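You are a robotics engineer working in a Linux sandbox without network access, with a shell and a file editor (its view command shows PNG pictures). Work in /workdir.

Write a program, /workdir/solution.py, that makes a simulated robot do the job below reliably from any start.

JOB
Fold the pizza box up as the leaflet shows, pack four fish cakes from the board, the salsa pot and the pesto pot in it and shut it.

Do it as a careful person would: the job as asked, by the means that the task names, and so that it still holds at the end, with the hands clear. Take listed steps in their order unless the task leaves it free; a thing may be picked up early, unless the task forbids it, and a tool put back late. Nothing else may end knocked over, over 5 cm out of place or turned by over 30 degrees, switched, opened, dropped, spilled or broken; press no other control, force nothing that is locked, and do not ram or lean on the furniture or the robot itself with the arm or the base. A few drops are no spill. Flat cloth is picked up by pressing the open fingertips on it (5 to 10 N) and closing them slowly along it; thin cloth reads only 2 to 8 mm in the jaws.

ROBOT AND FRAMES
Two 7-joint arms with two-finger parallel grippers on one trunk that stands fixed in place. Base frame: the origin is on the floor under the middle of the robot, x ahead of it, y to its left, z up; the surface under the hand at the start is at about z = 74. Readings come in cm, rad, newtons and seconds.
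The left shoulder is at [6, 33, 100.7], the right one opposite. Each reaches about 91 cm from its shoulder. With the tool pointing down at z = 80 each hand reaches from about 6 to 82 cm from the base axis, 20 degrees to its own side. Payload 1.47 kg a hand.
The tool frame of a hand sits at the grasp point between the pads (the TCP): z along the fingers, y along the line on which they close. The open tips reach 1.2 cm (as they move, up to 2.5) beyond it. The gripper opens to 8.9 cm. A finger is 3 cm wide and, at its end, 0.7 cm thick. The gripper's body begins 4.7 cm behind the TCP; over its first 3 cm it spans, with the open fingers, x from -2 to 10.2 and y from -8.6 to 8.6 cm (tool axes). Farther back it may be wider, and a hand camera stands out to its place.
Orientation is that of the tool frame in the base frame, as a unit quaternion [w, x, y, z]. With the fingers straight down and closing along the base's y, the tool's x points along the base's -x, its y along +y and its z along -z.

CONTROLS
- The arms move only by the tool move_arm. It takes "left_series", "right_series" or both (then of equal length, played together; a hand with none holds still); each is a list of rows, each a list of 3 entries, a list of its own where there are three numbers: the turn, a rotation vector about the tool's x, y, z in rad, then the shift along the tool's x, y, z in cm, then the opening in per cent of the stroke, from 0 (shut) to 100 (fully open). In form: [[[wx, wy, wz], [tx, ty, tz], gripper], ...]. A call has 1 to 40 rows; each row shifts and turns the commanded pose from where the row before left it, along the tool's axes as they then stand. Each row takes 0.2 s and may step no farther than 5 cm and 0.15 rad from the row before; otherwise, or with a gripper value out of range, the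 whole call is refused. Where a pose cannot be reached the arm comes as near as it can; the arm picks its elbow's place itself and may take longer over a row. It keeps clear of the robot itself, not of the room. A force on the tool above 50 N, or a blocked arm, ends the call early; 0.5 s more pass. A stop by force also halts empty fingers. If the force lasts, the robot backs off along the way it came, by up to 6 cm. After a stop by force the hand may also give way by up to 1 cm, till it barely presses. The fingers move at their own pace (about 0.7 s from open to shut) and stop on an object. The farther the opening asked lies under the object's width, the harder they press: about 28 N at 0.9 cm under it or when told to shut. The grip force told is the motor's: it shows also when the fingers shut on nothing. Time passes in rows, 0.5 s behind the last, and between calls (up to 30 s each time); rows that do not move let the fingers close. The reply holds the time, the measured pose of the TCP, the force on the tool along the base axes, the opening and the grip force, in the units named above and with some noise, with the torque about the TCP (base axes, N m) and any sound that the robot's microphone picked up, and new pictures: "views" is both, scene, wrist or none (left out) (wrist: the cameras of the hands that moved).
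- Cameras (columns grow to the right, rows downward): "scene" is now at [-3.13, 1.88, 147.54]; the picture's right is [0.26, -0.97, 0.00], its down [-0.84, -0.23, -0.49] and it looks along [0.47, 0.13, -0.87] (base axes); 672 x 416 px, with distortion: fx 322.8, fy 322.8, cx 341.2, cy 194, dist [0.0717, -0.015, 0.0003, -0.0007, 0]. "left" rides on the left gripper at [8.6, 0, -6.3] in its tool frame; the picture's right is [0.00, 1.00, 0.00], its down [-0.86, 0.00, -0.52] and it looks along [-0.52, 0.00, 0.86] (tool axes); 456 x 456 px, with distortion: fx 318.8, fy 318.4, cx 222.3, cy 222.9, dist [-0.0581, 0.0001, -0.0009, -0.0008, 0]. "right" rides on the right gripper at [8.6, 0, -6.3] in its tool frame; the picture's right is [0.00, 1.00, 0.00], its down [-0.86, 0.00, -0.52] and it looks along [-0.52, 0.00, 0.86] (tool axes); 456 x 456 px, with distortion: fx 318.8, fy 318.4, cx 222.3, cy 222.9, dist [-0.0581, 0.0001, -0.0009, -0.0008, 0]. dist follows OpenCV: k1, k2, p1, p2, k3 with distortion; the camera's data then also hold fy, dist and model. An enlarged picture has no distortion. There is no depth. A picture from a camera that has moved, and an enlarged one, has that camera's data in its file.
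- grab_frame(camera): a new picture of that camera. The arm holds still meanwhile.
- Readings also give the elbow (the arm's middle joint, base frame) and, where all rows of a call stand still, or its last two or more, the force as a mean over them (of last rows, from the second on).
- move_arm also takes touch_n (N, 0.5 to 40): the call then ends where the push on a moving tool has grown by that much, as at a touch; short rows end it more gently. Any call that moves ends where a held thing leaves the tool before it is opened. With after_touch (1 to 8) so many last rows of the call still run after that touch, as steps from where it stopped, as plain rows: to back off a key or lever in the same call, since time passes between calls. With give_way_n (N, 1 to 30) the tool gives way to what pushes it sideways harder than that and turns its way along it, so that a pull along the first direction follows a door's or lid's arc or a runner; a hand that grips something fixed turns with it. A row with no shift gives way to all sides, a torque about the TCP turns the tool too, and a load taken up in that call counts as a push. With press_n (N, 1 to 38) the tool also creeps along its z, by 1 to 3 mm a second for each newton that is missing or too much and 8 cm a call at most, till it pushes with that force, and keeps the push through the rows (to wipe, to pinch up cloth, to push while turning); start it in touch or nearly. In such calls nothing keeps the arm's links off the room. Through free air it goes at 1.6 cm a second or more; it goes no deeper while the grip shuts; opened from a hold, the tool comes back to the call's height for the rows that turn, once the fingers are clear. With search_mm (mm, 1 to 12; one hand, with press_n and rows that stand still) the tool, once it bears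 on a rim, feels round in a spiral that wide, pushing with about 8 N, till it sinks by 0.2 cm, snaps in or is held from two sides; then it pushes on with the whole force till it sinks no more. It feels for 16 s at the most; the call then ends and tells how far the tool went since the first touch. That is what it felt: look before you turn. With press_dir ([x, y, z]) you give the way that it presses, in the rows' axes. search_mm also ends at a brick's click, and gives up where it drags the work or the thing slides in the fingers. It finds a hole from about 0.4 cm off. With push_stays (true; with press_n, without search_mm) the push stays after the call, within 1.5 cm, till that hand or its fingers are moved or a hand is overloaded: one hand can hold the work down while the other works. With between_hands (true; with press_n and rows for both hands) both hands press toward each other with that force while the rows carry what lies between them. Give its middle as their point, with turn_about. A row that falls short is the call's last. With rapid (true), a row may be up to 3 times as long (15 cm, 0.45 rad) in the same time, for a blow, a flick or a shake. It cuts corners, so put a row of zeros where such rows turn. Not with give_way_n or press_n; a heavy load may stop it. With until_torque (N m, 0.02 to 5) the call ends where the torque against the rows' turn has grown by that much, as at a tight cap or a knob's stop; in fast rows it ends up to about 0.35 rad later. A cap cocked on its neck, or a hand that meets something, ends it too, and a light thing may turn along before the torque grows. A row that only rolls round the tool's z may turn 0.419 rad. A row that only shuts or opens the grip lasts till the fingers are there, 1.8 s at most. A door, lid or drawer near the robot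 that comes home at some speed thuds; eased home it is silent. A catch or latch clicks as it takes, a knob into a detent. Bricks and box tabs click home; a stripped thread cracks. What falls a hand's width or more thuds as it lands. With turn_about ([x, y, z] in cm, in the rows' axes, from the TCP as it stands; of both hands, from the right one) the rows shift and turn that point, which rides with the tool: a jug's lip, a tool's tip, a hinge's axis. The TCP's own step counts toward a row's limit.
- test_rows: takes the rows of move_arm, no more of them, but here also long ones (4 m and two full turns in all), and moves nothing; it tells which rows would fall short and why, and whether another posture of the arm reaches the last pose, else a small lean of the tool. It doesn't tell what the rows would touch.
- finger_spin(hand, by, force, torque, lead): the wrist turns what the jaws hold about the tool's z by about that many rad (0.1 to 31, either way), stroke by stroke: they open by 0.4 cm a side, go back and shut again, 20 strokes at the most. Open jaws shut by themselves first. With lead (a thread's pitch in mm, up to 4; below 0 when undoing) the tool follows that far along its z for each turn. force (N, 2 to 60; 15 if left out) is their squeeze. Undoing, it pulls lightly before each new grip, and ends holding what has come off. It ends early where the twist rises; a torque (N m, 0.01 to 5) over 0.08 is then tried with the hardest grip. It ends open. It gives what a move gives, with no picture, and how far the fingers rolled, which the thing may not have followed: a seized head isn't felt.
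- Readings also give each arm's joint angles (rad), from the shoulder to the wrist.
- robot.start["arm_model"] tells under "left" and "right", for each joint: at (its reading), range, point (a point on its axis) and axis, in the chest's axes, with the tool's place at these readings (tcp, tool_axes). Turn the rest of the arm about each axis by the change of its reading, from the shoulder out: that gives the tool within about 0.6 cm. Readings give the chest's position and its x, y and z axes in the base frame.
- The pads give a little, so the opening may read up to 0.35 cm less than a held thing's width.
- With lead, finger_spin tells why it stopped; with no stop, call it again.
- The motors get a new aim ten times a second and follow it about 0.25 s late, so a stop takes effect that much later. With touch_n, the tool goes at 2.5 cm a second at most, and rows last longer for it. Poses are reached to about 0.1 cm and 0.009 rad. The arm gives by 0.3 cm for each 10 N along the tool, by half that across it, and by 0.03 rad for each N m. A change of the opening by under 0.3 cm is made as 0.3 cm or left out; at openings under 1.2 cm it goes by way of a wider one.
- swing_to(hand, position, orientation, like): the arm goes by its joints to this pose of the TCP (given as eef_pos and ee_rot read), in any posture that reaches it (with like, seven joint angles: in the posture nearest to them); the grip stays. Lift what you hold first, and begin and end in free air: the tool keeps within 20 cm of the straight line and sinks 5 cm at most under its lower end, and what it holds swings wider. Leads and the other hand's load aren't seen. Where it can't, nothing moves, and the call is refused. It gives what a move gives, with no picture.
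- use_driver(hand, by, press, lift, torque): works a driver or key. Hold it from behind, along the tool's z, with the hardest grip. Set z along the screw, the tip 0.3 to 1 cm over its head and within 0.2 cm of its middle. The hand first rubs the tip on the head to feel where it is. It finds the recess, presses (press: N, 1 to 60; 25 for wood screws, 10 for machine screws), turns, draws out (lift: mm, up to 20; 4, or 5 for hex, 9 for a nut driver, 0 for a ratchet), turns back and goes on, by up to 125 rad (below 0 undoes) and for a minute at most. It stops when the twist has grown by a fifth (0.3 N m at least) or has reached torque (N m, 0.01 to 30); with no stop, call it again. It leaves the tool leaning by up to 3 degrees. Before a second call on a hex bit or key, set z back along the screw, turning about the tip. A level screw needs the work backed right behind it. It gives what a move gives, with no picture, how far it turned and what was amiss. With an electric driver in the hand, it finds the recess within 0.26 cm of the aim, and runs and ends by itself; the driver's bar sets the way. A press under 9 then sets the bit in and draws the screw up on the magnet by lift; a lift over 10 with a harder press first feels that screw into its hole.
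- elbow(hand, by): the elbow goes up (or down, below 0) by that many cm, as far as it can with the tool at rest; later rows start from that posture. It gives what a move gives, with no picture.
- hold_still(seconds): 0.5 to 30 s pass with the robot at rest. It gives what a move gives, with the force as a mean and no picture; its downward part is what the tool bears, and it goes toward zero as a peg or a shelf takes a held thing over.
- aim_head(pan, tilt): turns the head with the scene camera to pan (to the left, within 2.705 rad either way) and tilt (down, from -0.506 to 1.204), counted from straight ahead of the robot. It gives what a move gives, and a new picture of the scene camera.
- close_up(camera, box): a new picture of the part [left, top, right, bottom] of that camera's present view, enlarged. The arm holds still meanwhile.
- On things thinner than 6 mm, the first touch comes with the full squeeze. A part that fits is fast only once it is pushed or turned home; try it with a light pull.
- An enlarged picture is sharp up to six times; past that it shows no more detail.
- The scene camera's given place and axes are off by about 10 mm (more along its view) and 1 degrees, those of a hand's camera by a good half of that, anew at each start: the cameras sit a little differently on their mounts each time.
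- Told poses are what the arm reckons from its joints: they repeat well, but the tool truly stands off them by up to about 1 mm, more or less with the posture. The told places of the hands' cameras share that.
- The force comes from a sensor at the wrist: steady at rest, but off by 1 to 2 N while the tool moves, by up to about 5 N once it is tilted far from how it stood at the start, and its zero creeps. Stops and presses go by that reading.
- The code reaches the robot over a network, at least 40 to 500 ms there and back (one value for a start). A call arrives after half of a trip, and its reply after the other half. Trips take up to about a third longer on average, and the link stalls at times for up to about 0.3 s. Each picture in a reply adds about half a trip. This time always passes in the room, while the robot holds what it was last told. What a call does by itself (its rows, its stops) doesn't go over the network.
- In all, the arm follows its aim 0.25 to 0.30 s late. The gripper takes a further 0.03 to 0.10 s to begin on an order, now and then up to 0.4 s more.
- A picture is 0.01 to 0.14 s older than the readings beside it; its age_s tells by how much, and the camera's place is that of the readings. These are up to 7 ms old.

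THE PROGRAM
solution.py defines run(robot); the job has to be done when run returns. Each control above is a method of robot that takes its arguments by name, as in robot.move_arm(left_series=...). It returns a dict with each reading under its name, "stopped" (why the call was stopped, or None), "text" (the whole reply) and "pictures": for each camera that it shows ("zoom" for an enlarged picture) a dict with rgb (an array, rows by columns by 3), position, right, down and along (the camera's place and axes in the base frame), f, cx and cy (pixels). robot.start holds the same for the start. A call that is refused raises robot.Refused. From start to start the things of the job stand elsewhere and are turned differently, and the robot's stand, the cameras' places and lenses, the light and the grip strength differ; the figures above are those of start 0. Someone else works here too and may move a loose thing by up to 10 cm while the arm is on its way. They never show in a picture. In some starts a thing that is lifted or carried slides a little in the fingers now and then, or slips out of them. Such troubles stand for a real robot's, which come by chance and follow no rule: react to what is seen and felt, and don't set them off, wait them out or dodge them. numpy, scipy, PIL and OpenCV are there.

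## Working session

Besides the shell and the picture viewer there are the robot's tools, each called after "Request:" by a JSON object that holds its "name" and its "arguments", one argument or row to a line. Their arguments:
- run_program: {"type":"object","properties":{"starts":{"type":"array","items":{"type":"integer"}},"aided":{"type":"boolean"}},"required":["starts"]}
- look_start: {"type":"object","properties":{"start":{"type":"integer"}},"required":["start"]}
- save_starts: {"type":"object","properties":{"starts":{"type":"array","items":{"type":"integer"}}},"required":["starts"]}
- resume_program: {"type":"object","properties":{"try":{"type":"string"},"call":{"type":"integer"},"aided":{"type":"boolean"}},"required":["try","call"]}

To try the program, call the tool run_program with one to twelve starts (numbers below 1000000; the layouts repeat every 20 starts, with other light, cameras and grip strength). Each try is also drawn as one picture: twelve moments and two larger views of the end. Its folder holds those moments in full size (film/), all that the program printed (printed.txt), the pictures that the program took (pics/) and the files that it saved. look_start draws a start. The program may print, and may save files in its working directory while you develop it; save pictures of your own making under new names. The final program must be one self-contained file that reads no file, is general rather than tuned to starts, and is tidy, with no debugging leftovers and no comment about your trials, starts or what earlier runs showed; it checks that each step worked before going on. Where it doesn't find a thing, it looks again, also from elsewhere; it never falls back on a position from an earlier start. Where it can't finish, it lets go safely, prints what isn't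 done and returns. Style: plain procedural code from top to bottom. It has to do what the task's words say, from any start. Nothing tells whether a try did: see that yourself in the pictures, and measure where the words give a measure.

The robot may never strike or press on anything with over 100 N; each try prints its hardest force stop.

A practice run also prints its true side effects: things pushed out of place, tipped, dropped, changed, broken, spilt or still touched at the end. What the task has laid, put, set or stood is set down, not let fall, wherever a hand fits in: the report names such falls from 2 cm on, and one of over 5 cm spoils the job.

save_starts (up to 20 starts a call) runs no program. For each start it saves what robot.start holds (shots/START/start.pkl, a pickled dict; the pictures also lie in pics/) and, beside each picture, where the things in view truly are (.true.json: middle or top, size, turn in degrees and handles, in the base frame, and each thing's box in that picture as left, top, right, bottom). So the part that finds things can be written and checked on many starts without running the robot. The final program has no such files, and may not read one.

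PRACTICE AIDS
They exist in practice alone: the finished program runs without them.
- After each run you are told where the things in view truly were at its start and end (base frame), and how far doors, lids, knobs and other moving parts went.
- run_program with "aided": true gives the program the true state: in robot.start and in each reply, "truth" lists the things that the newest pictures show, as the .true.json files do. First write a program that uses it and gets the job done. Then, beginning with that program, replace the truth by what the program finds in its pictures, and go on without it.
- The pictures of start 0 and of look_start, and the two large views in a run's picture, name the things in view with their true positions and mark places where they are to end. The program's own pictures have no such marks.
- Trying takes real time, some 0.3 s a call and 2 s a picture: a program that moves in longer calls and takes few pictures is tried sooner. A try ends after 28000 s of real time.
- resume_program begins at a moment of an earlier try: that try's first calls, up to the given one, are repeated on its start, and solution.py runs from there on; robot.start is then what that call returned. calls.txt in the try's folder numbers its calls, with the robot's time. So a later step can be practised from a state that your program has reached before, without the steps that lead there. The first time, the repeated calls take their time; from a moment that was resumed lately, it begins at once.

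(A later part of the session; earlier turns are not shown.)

```bash
cd /workdir && cat src/dev.py src/fold.py
```

```text
# ---------------------------------------------------------------- DEV
LOG = open('log.txt', 'w')
DEV = {'n': 0, 'T': {}}
EDGE = [19,18,29,18,35,23,19,28,22,24,19,24,25,25,29,24,29,30,19,18]
XY0 = [(36.3,-8.8),(47.9,-19.7),(55.9,-12.5),(39.4,-18.3),(50.4,-31),(42.5,-14.2),(39.8,-21),(44.4,-9.7),(42.4,-19),(39.4,-19.6),(38.4,-14.8),(39.9,-17.7),(47.1,-17.2),(44.5,-9.5),(47.9,-25.5),(55.7,-19.2),(47.1,-7.7),(47.4,-23.1),(37.5,-16.4),(38.3,-14.1)]
def fm(v, d=1): return '[' + ' '.join('%.*f' % (d, x) for x in np.ravel(v)) + ']'
def note(r):
    for t in r.get('truth') or []: DEV['T'][t['name'].replace('pizza box ', '')] = t
    if r.get('truth'): DEV['truth'] = r['truth']
def angles():
    A = {''.join(w[0] for w in t['name'].split()[2:]): t['now'] for t in DEV.get('truth', []) if 'now' in t}
    return ' '.join('%s=%.0f' % (k, v) for k, v in sorted(A.items()) if abs(v) > 1.5 and not (DEV.get('back') and k in ('fw', 'iw', 'wt', 'lfe', 'rfe', 'ls', 'rs')))
_call = call
def call(control, **k):
    r = _call(control, **k); DEV['n'] += 1; note(r)
    print('#', DEV['n'], control, {a: b for a, b in k.items() if 'series' not in a}, {a: len(b) for a, b in k.items() if 'series' in a}, file=LOG); print(r['text'], angles(), sep='\n', file=LOG, flush=True)
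    for l in r['text'].split('\n'):
        if 'short by' in l or 'heard' in l or ('stopped' in l and 'touch_n' not in k): print('  !', DEV['n'], l[:170])
    return r
def rep(tag, hand=None, finger=None):
    s = '%d t%.0f %s' % (DEV['n'], now['reply']['time'], tag)
    if hand: s += ' tip%s F%s w%.1f' % (fm(tip(hand, finger), 2), fm(force(hand)), opening(hand))
    t = DEV['T'].get('pizza box')
    if t: s += ' box%s' % fm([*to_box(t['centre'])[:2], wrap(t['yaw'] - 180 - now['box'][2])]) + (' tilt%.0f' % t['tilt'] if t.get('tilt', 0) > 1 else '')
    print(s, angles())
def true_box():
    t = DEV['T']['pizza box']; set_box(*t['centre'][:2], wrap(t['yaw'] - 180))
def true_board():
    t = DEV['T'].get('board') or dict(size=[17, 27], yaw=-127, centre=[63.6, 6.3, 74.6]); a, b = t['size'][0] / 2, t['size'][1] / 2
    return (vec((a, b, 0), (-a, b, 0), (-a, -b, 0), (a, -b, 0)) @ turn('z', t['yaw']).T + vec(*t['centre']))[:, :2]
def true_edge():
    return EDGE[int(np.argmin(np.linalg.norm(np.array(XY0) - now['box'][:2], axis=1)))]
def dev_begin(robot):
    begin(robot); note(robot.start)
    if 'pizza box' in DEV['T']: true_box()
def shot(point, size=16):
    pic = call('grab_frame', camera='scene')['pictures']['scene']
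    d = to_world(point) - pic['position']; z = d @ pic['along']
    u = pic['cx'] + pic['f'] * (d @ pic['right']) / z; v = pic['cy'] + pic['f'] * (d @ pic['down']) / z; s = pic['f'] * size / z
    call('close_up', camera='scene', box=[int(max(0, u - s * 1.6)), int(max(0, v - s)), int(min(672, u + s * 1.6)), int(min(416, v + s))])
def hand_boxes(w):
    d = tip_depth(w); k = 5.3 + 3.3 * w / 8.89; B = []
    for s in (1, -1):
        for (y0, y1, z0, z1) in ((w / 2, w / 2 + .6, d - .9, d), (w / 2, w / 2 + 1.33, d - 4.05, d - .9), (w / 2, (w / 2 + 1.33 + k) / 2, d - 5.2, d - 3.6), (w / 4, k, -7.0, d - 5.2)):
            B.append(((-1.6, min(s * y0, s * y1), z0), (1.6, max(s * y0, s * y1), z1)))
    B += [((-2.2, -5.2, -7.7), (2.2, 5.2, -4.9)), ((-3.7, -5.2, -15), (3.7, 5.2, -7.7)), ((-6, -1.5, -12.5), (-3.3, 1.5, -8)), ((3, -.7, -10), (8, .7, -7)), ((7, -1.7, -9.5), (10.4, 1.7, -5)), ((-4.5, -4.5, -27), (4.5, 4.5, -15))]
    return np.array(B)
_G = np.array([(a, b, c) for a in np.linspace(0, 1, 5) for b in np.linspace(0, 1, 5) for c in np.linspace(0, 1, 5) if {a, b, c} & {0, 1}])
def hand_points(wp):
    B = hand_boxes(wp[2]); return (B[:, None, 0] + _G[None] * (B[:, None, 1] - B[:, None, 0])).reshape(-1, 3) @ wp[1].T + wp[0]
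def sdist(P, wp):
    B = hand_boxes(wp[2]); q = ((P - wp[0]) @ wp[1])[:, None]
    e = np.maximum(B[None, :, 0] - q, q - B[None, :, 1]); return np.linalg.norm(np.maximum(e, 0), axis=2) + np.minimum(e.max(2), 0)
def clear(a, b):
    if np.linalg.norm(a[0] - b[0]) > 35: return 20
    return min(sdist(hand_points(a), b).min(), sdist(hand_points(b), a).min())
_move = move
def move(ways, **k):
    n = max(len(w) for w in ways.values()); worst = 99
    for i in sorted(set(list(range(0, n, max(1, n // 6))) + [n - 1])):
        wp = [ways[h][min(i, len(ways[h]) - 1)] if h in ways else now[h] for h in HANDS]
        worst = min(worst, clear(*wp))
    if worst < 0.8: print('  ! hands %.1f apart in call %d' % (worst, DEV['n'] + 1))
    return _move(ways, **k)

def watch_lid():
    DEV["back"] = 1; shot((0, -24, 4), 13); return
    DEV['back'] = 1; shot((0, -24, 4), 13); print('seen', [t['name'].replace('pizza box ', '') for t in DEV['truth']])

# ---------------------------------------------------------------- folding

OUTLINE = vec((9.3, 20.2), (9.7, 15.3), (14.4, 15.3), (14.5, -14.8), (13.2, -30.5), (7.6, -36.8),
              (-7.6, -36.8), (-13.2, -30.5), (-14.5, -14.8), (-14.4, 15.3), (-9.7, 15.3), (-9.3, 20.2))


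def other(hand):
    return 'left' if hand == 'right' else 'right'


def facing(hand, lean_x=0, lean=0):
    """Jaws across the box, the camera toward the lid, the wrist leaning toward the arm's own side."""
    return tool(-90, lean_x, lean * OWN[hand])


def gap_to(polygon, points):
    contour = np.asarray(polygon, np.float32)
    return min(-cv2.pointPolygonTest(contour, (float(p[0]), float(p[1])), True) for p in points)


def work_place(board, table_edge):
    """Square to the robot, near the table's edge, with room for a finger between the blank and the board."""
    x = max(table_edge + 18, 36)
    rim = np.concatenate([np.linspace(a, b, 12) for a, b in zip(OUTLINE, np.roll(OUTLINE, 1, 0))])
    needed = np.concatenate([rim, [(-3, 25), (0, 25), (3, 25)]])
    y = -14.0
    while gap_to(board, needed + (x, y)) < 2 or gap_to(OUTLINE + (x, y), board) < 2:
        y -= 0.5
    return vec(x, y, 0)


def drag_blank(goal):
    """Slides the flat blank to `goal` under the fingertips of both hands."""
    spots = {'left': vec(0, 6, 0), 'right': vec(2, -28, 0)}
    axes = {hand: facing(hand, lean=18) for hand in HANDS}

    def pose(hand, height, box=None):
        return at(spots[hand] + vec(0, 0, height), axes[hand], 0, box=box)

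    travel({hand: pose(hand, 15) for hand in HANDS})
    move({hand: [pose(hand, 2.0)] for hand in HANDS})
    move({hand: [pose(hand, 0.5)] for hand in HANDS}, step=0.6, settle=2)
    bear({hand: (None, None, 15) for hand in HANDS})
    depth = {hand: 0.5 + now[hand][0][2] - pose(hand, 0.5)[0][2] for hand in HANDS}
    start = now['box']
    away = start + np.append(turn('z', start[2])[:2, 1] * -1.5, 0)
    count = int(max(np.linalg.norm((goal - away)[:2]) / 1.2, abs(goal[2] - away[2]) / 3)) + 1
    stations = [start, away] + [away + (goal - away) * (i + 1) / count for i in range(count)]
    move({hand: [pose(hand, depth[hand], box) for box in stations] for hand in HANDS}, settle=2)
    set_box(*goal)
    rep('dragged', 'left'); rep('dragged', 'right')
    move({hand: [pose(hand, 8)] for hand in HANDS})


def corner_drop(axes):
    """How far the lowest corner of the shut fingers lies under the middle of their tips."""
    return 1.6 * abs(axes[2, 0]) + 0.6 * abs(axes[2, 1])


def hold_floor(hand, x, y, lean_x, newtons, lean=18):
    """Holds the card down with shut fingers until that hand is moved again."""
    axes = facing(hand, lean_x, lean)
    touch = CARD + corner_drop(axes)
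    move({hand: [at((x, y, z + touch), axes) for z in (5, 1.5, 0.6, 0.1, -0.3, -0.15 - 0.02 * newtons)]}, settle=2)
    if not bear({hand: (0, 0, newtons)}, within=5):
        raise Trouble('the card could not be held down')


def fold_side(side):
    """Folds the far (+1) or the near (-1) side wall well past upright, so that it springs back to nearly so."""
    hand = 'right' if side > 0 else 'left'
    out = vec(side, 0, 0)

    def pose(x, z, tilt, width=STROKE):
        return at((side * x, 1.5 * OWN[hand], z), facing(hand, side * tilt, 0), width, out)

    def arc(angle, radius, width, inward=0.0):
        return pose(hinge + radius * cos(angle) + 0.15 * sin(angle) - inward, radius * sin(angle), np.interp(angle, (6, 35), (3, 12)), width)

    hinge = HALF
    travel({hand: pose(hinge + WALL + 1.2, 9, 3), other(hand): at((-4 * side, -1.5 * OWN[hand], 9), facing(other(hand), -12 * side, 18))})
    hold_floor(other(hand), -4 * side, -1.5 * OWN[hand], -12 * side, 28)
    rep('held', other(hand))
    for attempt in range(5):
        edge = hinge + WALL
        move({hand: [pose(edge + 1.0, 4, 3), pose(edge + 1.0, 0.6, 3), pose(edge + 1.0, 0.2, 3), pose(edge + 1.0, -0.2, 3), pose(edge + 0.4, -0.25, 3), pose(edge - 0.1, -0.3, 3), pose(edge - 0.6, -0.35, 3)]}, settle=2)
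        rep('seat', hand, out)
        bear({hand: (14 * side, None, 4)}, within=3.5)
        rep('edge', hand, out)
        move({hand: [shifted(hand, (0, 0, 0.55 + 0.035 * (force(hand)[2] - 4)))]}, step=0.3, settle=2)
        rep('off', hand, out)
        bear({hand: (14 * side, None, None)}, within=2, tries=2)
        rep('off', hand, out)
        hinge = side * tip(hand, out)[0] - WALL
        push = side * (turn('z', -now['box'][2]) @ (measured(hand)[0] - now[hand][0]))[0]
        way = [arc(a, WALL, STROKE, push) for a in (7, 10, 14, 18, 23, 28, 34)]
        way += [arc(a, r, w, push * k) for a, r, w, k in ((41, 4.6, 8, 0.9), (49, 4.3, 7, 0.7), (58, 4.0, 6, 0.6), (68, 3.7, 5, 0.5), (79, 3.5, 4, 0.4), (90, 3.5, 3, 0.3))]
        move({hand: way}, settle=2)
        rep('90', hand, out)
        if side * force(hand)[0] > 2:
            break
        move({hand: [pose(hinge + WALL + 1, 4.5, 3)]})
    else:
        raise Trouble('a side wall would not come up')
    move({hand: [arc(a, r, 2.5, 0.25) for a, r in ((105, 3.6), (120, 3.8), (133, 3.9), (143, 3.9), (150, 3.9))]}, settle=2)
    call('hold_still', seconds=5)
    rep('over', hand, out)
    move({hand: [arc(a, 3.8, w) for a, w in ((130, 3), (110, 4), (90, 5), (60, 7))] + [pose(hinge + 3, 9, 3, 7)]})
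    rep('free', hand, out)


def fold_ear(hand, side, end, shut, seconds=0, lean_x=0):
    """Sweeps an ear (end +1: front, -1: back) inward with one finger and squeezes it toward its side wall."""
    axes = facing(hand, lean_x)

    def pose(x, y, z, width):
        return at((side * x, end * y, z), axes, width, (-side, 0, 0))

    travel({hand: pose(13.6, 13, 9, 0)})
    move({hand: [pose(13.6, 13, 2.2, 0), pose(10, 13, 2.2, 1), pose(7.6, 12.3, 2.2, 4), pose(7.2, 10.8, 2.2, 5), pose(7.2, 8.5, 2.2, 5),
                 pose(7.6, 7.2, 2.2, 4.4)]}, step=1.6)
    rep('ear in', hand, (-side, 0, 0))
    move({hand: [pose(9.85 - w, 7.2, 2.2, w) for w in (2.6, shut)]}, settle=3)
    if seconds:
        call('hold_still', seconds=seconds)
    rep('ear shut', hand, (-side, 0, 0))
    move({hand: [pose(7.6, 7.2, 2.2, 4.4), pose(7.2, 8.5, 2.2, 5), pose(7.2, 11, 2.2, 5), pose(7.2, 14, 2.4, 5), pose(7.2, 14, 9, 5)]})
    rep('ear free', hand, (-side, 0, 0))


def fold_front():
    hand, out = 'left', vec(0, 1, 0)
    length = 9.95

    def pose(y, z, tilt, width, finger):
        return at((0, y, z), tool(0, 0, tilt), width, finger)

    def arc(angle, radius, width, inward=0.0):
        return pose(hinge + radius * cos(angle) + 0.15 * sin(angle) - inward, radius * sin(angle), np.interp(angle, (3, 20), (3, 12)), width, out)

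    hinge = HALF
    travel({hand: pose(hinge + length + 1.2, 9, 3, STROKE, out)})
    for attempt in range(5):
        edge = hinge + length
        move({hand: [pose(edge + y, z, 3, STROKE, out) for y, z in ((1, 4), (1, 0.6), (1, 0.2), (1, -0.2), (0.4, -0.25), (-0.1, -0.3), (-0.7, -0.35))]}, settle=2)
        rep('seat', hand, out)
        bear({hand: (None, 12, 4)})
        rep('edge', hand, out)
        hinge = tip(hand, out)[1] - length
        push = (turn('z', -now['box'][2]) @ (measured(hand)[0] - now[hand][0]))[1]
        way = [arc(a, length, STROKE, push) for a in (1, 3, 6, 9, 13, 17, 22, 28)]
        way += [arc(a, r, w, push * k) for a, r, w, k in ((35, 10.1, 8, 0.8), (43, 9.7, 7, 0.6), (52, 9.2, 6, 0.4), (62, 8.8, 5, 0.3), (72, 8.5, 5, 0.2))]
        move({hand: way}, settle=2)
        rep('72', hand, out)
        lifted = force(hand)[1] > 1.2
        move({hand: [arc(50, 9, 7), arc(30, 11.5, 7)]})
        rep('rest', hand, out)
        if lifted:
            break
    else:
        raise Trouble('the front wall would not come up')
    now['hinge'] = hinge


def roll_front():
    hand, out = 'left', vec(0, 1, 0)

    def pose(y, z, lean, width):
        return at((0, HALF + y, z), tool(0, 0, lean), width, -out)

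    move({hand: [pose(13, 12, 10, 0), pose(11.5, 4, 10, 0)]})
    move({hand: [pose(*p) for p in ((9.5, 4.0, 10, 0), (7.5, 5.3, 15, 0), (5, 6.9, 25, 1), (2.8, 7.8, 35, 3), (0.8, 8.2, 42, 4.8),
                                    (-0.7, 8.0, 46, 5.6), (-2.0, 7.5, 47, 5.4), (-3.1, 6.8, 44, 4.6))]}, step=1.5, settle=2)
    rep('up', hand, -out)
    move({hand: [pose(*p) for p in ((-3.3, 5.6, 30, 4.05), (-3.1, 4.6, 17, 3.45), (-2.8, 3.4, 0, 3.0), (-2.4, 2.2, 0, 2.6), (-2.4, 1.0, 0, 2.6))]}, step=0.5, settle=2)
    rep('down', hand, -out)
    move({hand: [pose(*p) for p in ((-2.1, 1.1, 0, 2.3), (-1.7, 1.3, 0, 1.9), (-1.3, 1.5, 0, 1.5), (-0.9, 1.6, 0, 1.1), (-0.35, 1.7, 0, 0))]}, step=0.25, settle=3)
    rep('squeezed', hand, -out)
    move({hand: [pose(-1.8, 1.6, 0, 3)] * 3})
    move({hand: [pose(-1.8, 7, 0, 3), pose(-0.4, 7, 0, 0), pose(-0.4, 6, 0, 0)]})
    move({hand: [pose(-0.4, 4.5, 0, 0)]}, step=0.4, settle=3)
    rep('pressed', hand, -out)
    move({hand: [pose(-0.4, 8, 0, 0)]})
```

```bash
cd /workdir && cat src/lid.py src/main.py; ls src; cat x5.py 2>/dev/null || cat src/x5.py
```

```text
def grip_front():
    """The left hand takes the box by its front wall."""
    def pose(z, width):
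        return at((0, HALF - 0.35, z), tool(0), width)

    travel({'left': pose(9, 4)})
    move({'left': [pose(2.2, 4), pose(2.2, 0.9)]})
    move({'left': [(*now['left'][:2], 0)]}, settle=2)
    rep('front held', 'left')


def slide_box(goal):
    box = now['box']
    position, axes, width = now['left']
    held = to_box(position)
    move({'left': [(to_world(held, goal), turn('z', goal[2] - box[2]) @ axes, width)]}, step=1.5, swing=0.05)
    set_box(*goal)


def tipped(point, angle):
    """A point of the tray when that is tipped up by `angle` about the back crease."""
    pivot = vec(0, -HALF, CARD / 2)
    return pivot + turn('x', angle) @ (np.asarray(point, float) - pivot)


def fold_back():
    """With the lid held flat, tips the tray up until the back wall stands square to its floor."""
    def pose(angle, outward):
        return at(tipped((0, face + outward, 3.0), angle), tool(0, 0, np.interp(angle, (0, 90), (42, 15))))

    face = HALF + 0.6
    travel({'left': at((0, face + 3, 10), tool(0, 0, 42))})
    move({'left': [pose(0, 2.5), pose(0, 0.5)]})
    move({'left': [pose(0, -0.3)]}, step=0.5, settle=2)
    bear({'left': (None, 8, None)}, within=2)
    rep('front', 'left')
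    face = tip('left')[1]
    for angles in ((3, 8, 15), (22, 30, 38, 45), (52, 60, 68, 75), (80, 85, 90)):
        move({'left': [pose(a, -0.35) for a in angles]}, step=1.5, settle=2)
        rep('tip %d' % angles[-1], 'left')
    call('hold_still', seconds=5)
    for angles in ((82, 75, 68, 60), (52, 45, 38)):
        move({'left': [pose(a, -0.3) for a in angles]}, step=1.5, settle=2)
        rep('tip %d' % angles[-1], 'left')
    move({'left': [pose(38, 0.4), pose(38, 4)]}, step=0.7, settle=2)
    rep('free', 'left')


def fold_panel(hand, out, hinge, along, wide, over, newtons=14):
    """Lifts a flat panel by its edge, folds it to `over` degrees and lets the crease set. The other hand holds."""
    jaws = min(wide + 2.3, STROKE)

    def pose(reach, z, tilt=4.5, width=jaws):
        axes = facing(hand, out[0] * tilt) if out[0] else tool(0, 0, out[1] * tilt)
        return at(out * reach + along + vec(0, 0, z), axes, width, out)

    def arc(angle, radius, tilt, width=jaws, inward=0.0):
        return pose(hinge + (radius - inward) * cos(angle) + 0.15 * sin(angle),
                    (radius - inward) * sin(angle) - 0.15 * min(cos(angle), 0), tilt, width)

    def seat(push):
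        edge = hinge + wide
        move({hand: [pose(edge + 1, z) for z in (2, 0.7, 0.2, -0.1)]}, settle=2)
        rep('down', hand, out)
        move({hand: [shifted(hand, -out * x) for x in (0.5, 0.9, 1.2, 1 + 0.06 * push)]}, settle=2)
        rep('seat', hand, out)
        bear({hand: [push * out[0] if out[0] else None, push * out[1] if out[1] else None, 2], other(hand): (None, None, 33)}, within=3)
        rep('edge', hand, out); print('       holder', fm(force(other(hand))))
        return tip(hand, out) @ out - wide

    travel({hand: pose(hinge + wide + 1, 8)})
    for attempt in range(5):
        hinge = seat(newtons + attempt)
        give = (turn('z', -now['box'][2]) @ (measured(hand)[0] - now[hand][0])) @ out
        move({hand: [arc(a, wide, 4.5, jaws, give) for a in (3, 7, 12, 17, 23, 29, 36, 43)]}, settle=2)
        rep('crack', hand, out)
        lifted = force(hand) @ out > 4
        move({hand: [arc(30, wide + 0.8, 4.5), pose(hinge + wide + 1, 1.5)]})
        if lifted:
            break
    else:
        raise Trouble('a panel would not come up')
    rep('rest')
    move({hand: [pose(hinge + wide + x, z, 11) for x, z in ((1, 1), (1, 0.25), (1, 0.2), (0.3, 0.2), (-0.1, 0.2), (-0.3, 0.25))]}, settle=2)
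    rep('under', hand, out)
    way = [arc(a, wide * r, t, w) for a, r, t, w in ((11, 0.9, 11, jaws), (19, 0.87, 11, jaws), (28, 0.83, 11, jaws), (38, 0.79, 11, jaws), (49, 0.76, 11, 5.5), (61, 0.74, 11, 5), (75, 0.72, 11, 4), (90, 0.72, 11, 3))]
    move({hand: way}, settle=2)
    rep('90', hand, out)
    move({hand: [arc(a, wide * 0.76, 12, 2.5, 0.1) for a in np.linspace(90, over, 7)[1:]]}, settle=2)
    call('hold_still', seconds=5)
    rep('over', hand, out)
    back = [arc(a, wide * 0.78, 12, w) for a, w in ((145, 2.5), (130, 3), (110, 4), (90, 5), (60, jaws), (40, jaws)) if a < over]
    move({hand: back + [pose(hinge + wide + 1, 4), pose(hinge + wide + 1, 8)]})
    rep('free', hand, out)


def set_tray_down():
    """The right hand takes the lid by its far wing and lets it rise until the tray stands on the table."""
    def pose(angle, width, back=0.0):
        axes = turn('x', -angle) @ tool(-90, 0, -15)
        return at(tipped((9.0, -21.5, 1.9), -angle) - axes[:, 2] * back, axes, width)

    travel({'right': pose(0, 4, 7)})
    move({'right': [pose(0, 4), pose(0, 0.9)]})
    move({'right': [(*now['right'][:2], 0)]}, settle=2)
    rep('wing held', 'right')
    move({'left': [shifted('left', (0, 0, 5)), shifted('left', (0, 4, 14)), shifted('left', (0, 12, 20))]})
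    travel({'left': at((0, 16, 22), facing('left'))})
    for angles in ((5, 10, 16, 22), (28, 34, 39)):
        move({'right': [pose(a, 0) for a in angles]}, step=1.2, settle=2)
        rep('lid up', 'right')
    move({'right': [(*now['right'][:2], 3.5)] * 3})
    move({'right': [pose(39, 3.5, 8)]})
    rep('lid free', 'right')


def on_back(lean, width, y=-9.8, z=4.0):
    """The right hand with one finger on the back wall and the other over the lid."""
    return at((0, y, z), tool(0, 0, -lean), width, (0, -1, 0))


def lean_for(lid):
    """The lean at which the upper finger of `on_back` holds the lid at this angle."""
    leans = np.arange(5, 65)
    angles = np.degrees(np.arctan2(8 * cos(leans) - 0.15, 8 * sin(leans) - 0.95)) + 1.2
    return np.interp(lid, angles[::-1], leans[::-1])


def on_flap(lid, flap, lean, off=0.0):
    """The left hand's shut fingers on the middle of the flap, for these angles of the lid and the flap."""
    slope = 90 - lid - flap
    point = (vec(0, -HALF, 4.95) + 18.35 * vec(0, sin(lid), cos(lid)) + 1.8 * vec(0, cos(slope), sin(slope))
             + (0.35 + off) * vec(0, -sin(slope), cos(slope)))
    return at(point, tool(0, 0, lean))


def shut_lid():
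    def stop(y, z, lean=50):
        return at((0, y, z), tool(0, 0, lean))

    travel({'left': stop(14, 10), 'right': on_back(50, 0, -42, 14)})
    move({'left': [stop(13, 4), stop(10.5, 4)], 'right': [on_back(50, 0, -37, 2.6)]}, step=3)
    move({'right': [on_back(50, 0, -22, 2.6)]})
    move({'right': [on_back(*p) for p in ((50, 0, -13.5, 2.6), (56, 0, -11.5, 3.4), (62, 0, -10.3, 4.0))]}, step=1.2, settle=2)
    rep('upright', 'right', (0, -1, 0)); print('     left', fm(force('left')))
    for p in ((62, 4, -10), (62, 8, -9.9), (52, 8), (43, 8), (lean_for(62), 8)):
        move({'right': [on_back(*p)]}, step=1, swing=0.05, settle=2)
        rep('die %d' % p[0], 'right', (0, -1, 0)); print('     left', fm(force('left')))
    shot((0, 2, 6), 13)
    move({'left': [stop(14, 5), stop(14, 14), on_flap(62, 57, 50, 2.5)]})
    rep('left free', 'right', (0, -1, 0))
    for flap in (57, 72, 88, 105):
        move({'left': [on_flap(62, flap, 55)]}, step=0.6, settle=2)
        rep('flap %d' % flap, 'left'); print('     right', fm(force('right')))
    shot((0, 2, 6), 13)
    for lid in (68, 74, 80):
        move({'left': [on_flap(lid, 103, 58)], 'right': [on_back(lean_for(lid), 8)]}, step=0.6, settle=2)
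        rep('lid %d' % lid, 'left'); print('     right', fm(force('right')))
    shot((0, 2, 6), 13)
    move({'left': [shifted('left', (0, 2, 0.5))]}, step=0.6, settle=2)
    rep('let go', 'left'); print('     right', fm(force('right')))
    move({'left': [stop(11, 10, 35), stop(7, 10, 30)]})
    for z in (7, 6, 5.4, 5.0):
        move({'left': [stop(7, z, 30)]}, step=0.6, settle=2)
        rep('press', 'left'); print('     right', fm(force('right')))
    move({'right': [shifted('right', (0, -0.5, 1.5)), shifted('right', (0, -4, 8))]}, step=1)
    rep('right off', 'left')
    move({'left': [stop(7, 7, 30), stop(14, 14, 30)]}, step=1)
    rep('free')
def run(robot):
    dev_begin(robot)
    goal = work_place(true_board(), true_edge())
    print('from', fm(now['box']), 'to', fm(goal))
    drag_blank(goal)
    true_box()
    fold_side(1)
    move({'left': [shifted('left', (0, 0, 10))]})
    true_box()
    fold_side(-1)
    move({'right': [shifted('right', (0, 0, 8))], 'left': [shifted('left', (0, 12, 3))]})
    true_box(); rep('SIDES')
    hold_floor('right', 0, -3, 0, 25)
    true_box()
    fold_ear('left', -1, 1, 2.2)
    fold_ear('left', 1, 1, 2.2)
    true_box(); rep('EARS')
    fold_front()
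    true_box()
    roll_front()
core.py
dev.py
fold.py
lid.py
main.py
x1.py
x2.py
x3.py
x4.py
x5.py
def run(robot):
    dev_begin(robot); DEV['back']=1
    set_box(36.9,-6.0,0)
    shut_lid()
    move({'right':[shifted('right',(0,-10,3))]})
    shot((0,0,4),13); rep('seen')
    for i in range(3):
        call('hold_still',seconds=10); rep('later')
```

```bash
cd /workdir; head -30 runs/051_start0/printed.txt; tail -30 runs/050_start0/calls.txt; cat runs/050_start0/solution.py | tail -60
```

```text
4 t586 upright tip[0.03 -10.27 4.13] F[-0.4 -0.5 0.4] w0.0 box[0.0 0.3 -1.0] lbe=87 llw=90 rbe=90
     left [-0.1 0.7 0.1]
5 t588 die 62 tip[-0.01 -9.98 4.10] F[-0.5 -0.5 0.3] w4.0 box[0.0 0.3 -1.0] lbe=87 rbe=90
     left [0.1 0.7 -0.1]
6 t590 die 62 tip[-0.02 -9.96 4.09] F[-0.7 -0.5 0.6] w8.0 box[0.0 0.3 -1.0] lbe=87 rbe=90
     left [-0.0 0.7 0.0]
7 t591 die 52 tip[-0.04 -9.87 4.01] F[-0.4 -0.8 0.4] w8.0 box[0.0 0.3 -1.0] lbe=87 rbe=90
     left [-0.1 0.3 -0.2]
8 t593 die 43 tip[0.01 -9.82 4.08] F[-0.3 -0.7 0.3] w8.0 box[0.0 0.3 -1.0] lbe=87 rbe=90
     left [-0.1 0.4 -0.1]
9 t595 die 34 tip[0.04 -9.85 4.01] F[-0.5 -0.5 0.5] w8.0 box[0.0 0.3 -1.0] lbe=87 rbe=90
     left [-0.1 0.2 0.0]
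12 t597 left free tip[0.04 -9.85 4.01] F[-0.9 -0.6 0.6] w8.0 box[0.0 0.3 -1.0] lbe=87 rbe=90
13 t599 flap 57 tip[-0.01 8.31 12.98] F[0.1 0.3 0.1] w0.0 box[0.0 0.3 -1.0] lbe=87 rbe=90
     right [-0.5 -0.5 0.4]
14 t601 flap 72 tip[-0.07 8.08 12.58] F[0.1 0.1 0.1] w0.0 box[0.0 0.3 -1.0] lbe=87 rbe=90
     right [-0.5 -0.5 0.4]
15 t602 flap 88 tip[-0.03 7.74 12.19] F[0.0 0.1 0.1] w0.0 box[0.0 0.3 -1.0] lbe=87 rbe=90
     right [-0.5 -0.5 0.4]
16 t603 flap 105 tip[-0.06 7.28 11.96] F[0.3 0.2 0.1] w0.0 box[0.0 0.3 -1.0] lbe=87 rbe=90
     right [-0.5 -0.6 0.4]
19 t606 lid 68 tip[-0.04 8.01 10.09] F[-0.1 0.2 0.1] w0.0 box[0.0 0.3 -1.0] lbe=87 rbe=90
     right [-0.8 -0.4 0.3]
20 t608 lid 74 tip[-0.07 8.46 8.22] F[0.1 0.5 0.1] w0.0 box[0.0 0.3 -1.0] lbe=87 rbe=90
     right [-0.8 -0.6 0.4]
21 t609 lid 80 tip[-0.01 8.75 6.30] F[0.2 0.1 0.2] w0.0 box[0.0 0.3 -1.0] lbe=87 rbe=90
     right [-0.6 -0.7 0.3]
24 t612 let go tip[0.01 10.70 6.78] F[-0.0 0.2 0.0] w0.0 box[0.0 0.3 -1.0] lbe=87 rbe=90
     right [-0.6 -0.7 0.2]
26 t616 press tip[-0.07 7.03 6.96] F[-0.1 0.2 -0.0] w0.0 box[0.0 0.3 -1.0] lbe=87 rbe=90
279 530.7 s move_arm
280 532.0 s move_arm
281 533.5 s move_arm
282 534.7 s move_arm
283 536.2 s move_arm
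284 537.5 s move_arm
285 539.5 s move_arm
286 541.4 s move_arm
287 542.5 s move_arm
288 543.9 s move_arm
289 545.8 s move_arm
290 547.1 s move_arm
291 548.6 s move_arm
292 550.8 s move_arm
293 552.2 s move_arm
294 553.5 s move_arm
295 555.0 s move_arm
296 556.2 s move_arm
297 557.7 s move_arm
298 559.0 s move_arm
299 561.1 s move_arm
300 563.0 s move_arm
301 566.4 s move_arm
302 566.5 s grab_frame
303 568.4 s move_arm
304 570.5 s move_arm
305 571.8 s move_arm
306 575.7 s move_arm
307 575.9 s grab_frame
308 576.1 s close_up
    move({hand: [pose(hinge + wide + x, z, 11) for x, z in ((1, 1), (1, 0.25), (1, 0.2), (0.3, 0.2), (-0.1, 0.2), (-0.3, 0.25))]}, settle=2)
    rep('under', hand, out)
    way = [arc(a, wide * r, t, w) for a, r, t, w in ((11, 0.9, 11, jaws), (19, 0.87, 11, jaws), (28, 0.83, 11, jaws), (38, 0.79, 11, jaws), (49, 0.76, 11, 5.5), (61, 0.74, 11, 5), (75, 0.72, 11, 4), (90, 0.72, 11, 3))]
    move({hand: way}, settle=2)
    rep('90', hand, out)
    move({hand: [arc(a, wide * 0.76, 12, 2.5, 0.1) for a in np.linspace(90, over, 7)[1:]]}, settle=2)
    call('hold_still', seconds=5)
    rep('over', hand, out)
    back = [arc(a, wide * 0.78, 12, w) for a, w in ((145, 2.5), (130, 3), (110, 4), (90, 5), (60, jaws), (40, jaws)) if a < over]
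    move({hand: back + [pose(hinge + wide + 1, 4), pose(hinge + wide + 1, 8)]})
    rep('free', hand, out)


def set_tray_down():
    """The right hand takes the lid by its far wing and lets it rise until the tray stands on the table."""
    def pose(angle, width, back=0.0):
        axes = turn('x', -angle) @ tool(-90, 0, -15)
        return at(tipped((9.0, -21.5, 1.9), -angle) - axes[:, 2] * back, axes, width)

    travel({'right': pose(0, 4, 7)})
    move({'right': [pose(0, 4), pose(0, 0.9)]})
    move({'right': [(*now['right'][:2], 0)]}, settle=2)
    rep('wing held', 'right')
    move({'left': [shifted('left', (0, 0, 5)), shifted('left', (0, 4, 14)), shifted('left', (0, 12, 20))]})
    travel({'left': at((0, 16, 22), facing('left'))})
    for angles in ((5, 10, 16, 22), (28, 34, 39)):
        move({'right': [pose(a, 0) for a in angles]}, step=1.2, settle=2)
        rep('lid up', 'right')
    move({'right': [(*now['right'][:2], 3.5)] * 3})
    move({'right': [pose(39, 3.5, 8)]})
    rep('lid free', 'right')
def run(robot):
    dev_begin(robot); DEV['back']=1
    set_box(36.9,-6.0,0)
    axes=tool(90)
    items=[(34.0,35.1),(41.9,37.8),(44.7,29.6),(36.8,26.9),(39.7,18.4),(47.6,21.1)]
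    slots=[(-3.7,-5.6),(3.7,-5.6),(-3.7,5.2),(3.7,5.2),(-3.7,-0.2),(3.7,-0.2)]
    for i,(it,sl) in enumerate(zip(items,slots)):
        def P(z,w): return at((*it,z),axes,w,box=(0,0,0))
        def Q(z,w): return at((*sl,z),axes,w)
        travel({'left':P(10,6.4)})
        if i in (0,4): call('grab_frame',camera='left')
        move({'left':[P(1.6,6.4)]},settle=1)
        w=4.45
        if i>=4:
            for w in (5.0,4.9,4.8,4.7,4.6,4.5):
                move({'left':[P(1.6,5.6)]},settle=2)
                move({'left':[P(1.6,w)]},settle=3); r=now['reply']
                print(w,r['left_grip_width'],r['left_finger_force'])
                if r['left_finger_force']>2.5: break
        else:
            move({'left':[P(1.6,5.3),P(1.6,w)]},settle=2)
        move({'left':[P(10,w)]},settle=3); r=now['reply']; print('up',r['left_grip_width'],r['left_finger_force'],fm(force('left'),2))
        travel({'left':Q(10,w)})
        if i in (1,5): call('grab_frame',camera='left')
        move({'left':[Q(2,w),Q(1.1,w),Q(0.68,w)]},settle=2); print('down',fm(force('left'),2))
        move({'left':[Q(0.68,5.6)]},settle=2); move({'left':[Q(10,5.6)]})
    travel({'left':at((0,18,10),tool(0,0,40))})
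    shot((0,0,2),14); rep('packed')
    print([fm(to_box(t['centre']),2) for t in DEV['truth'] if 'cake' in t['name'] or 'pot' in t['name']])
```

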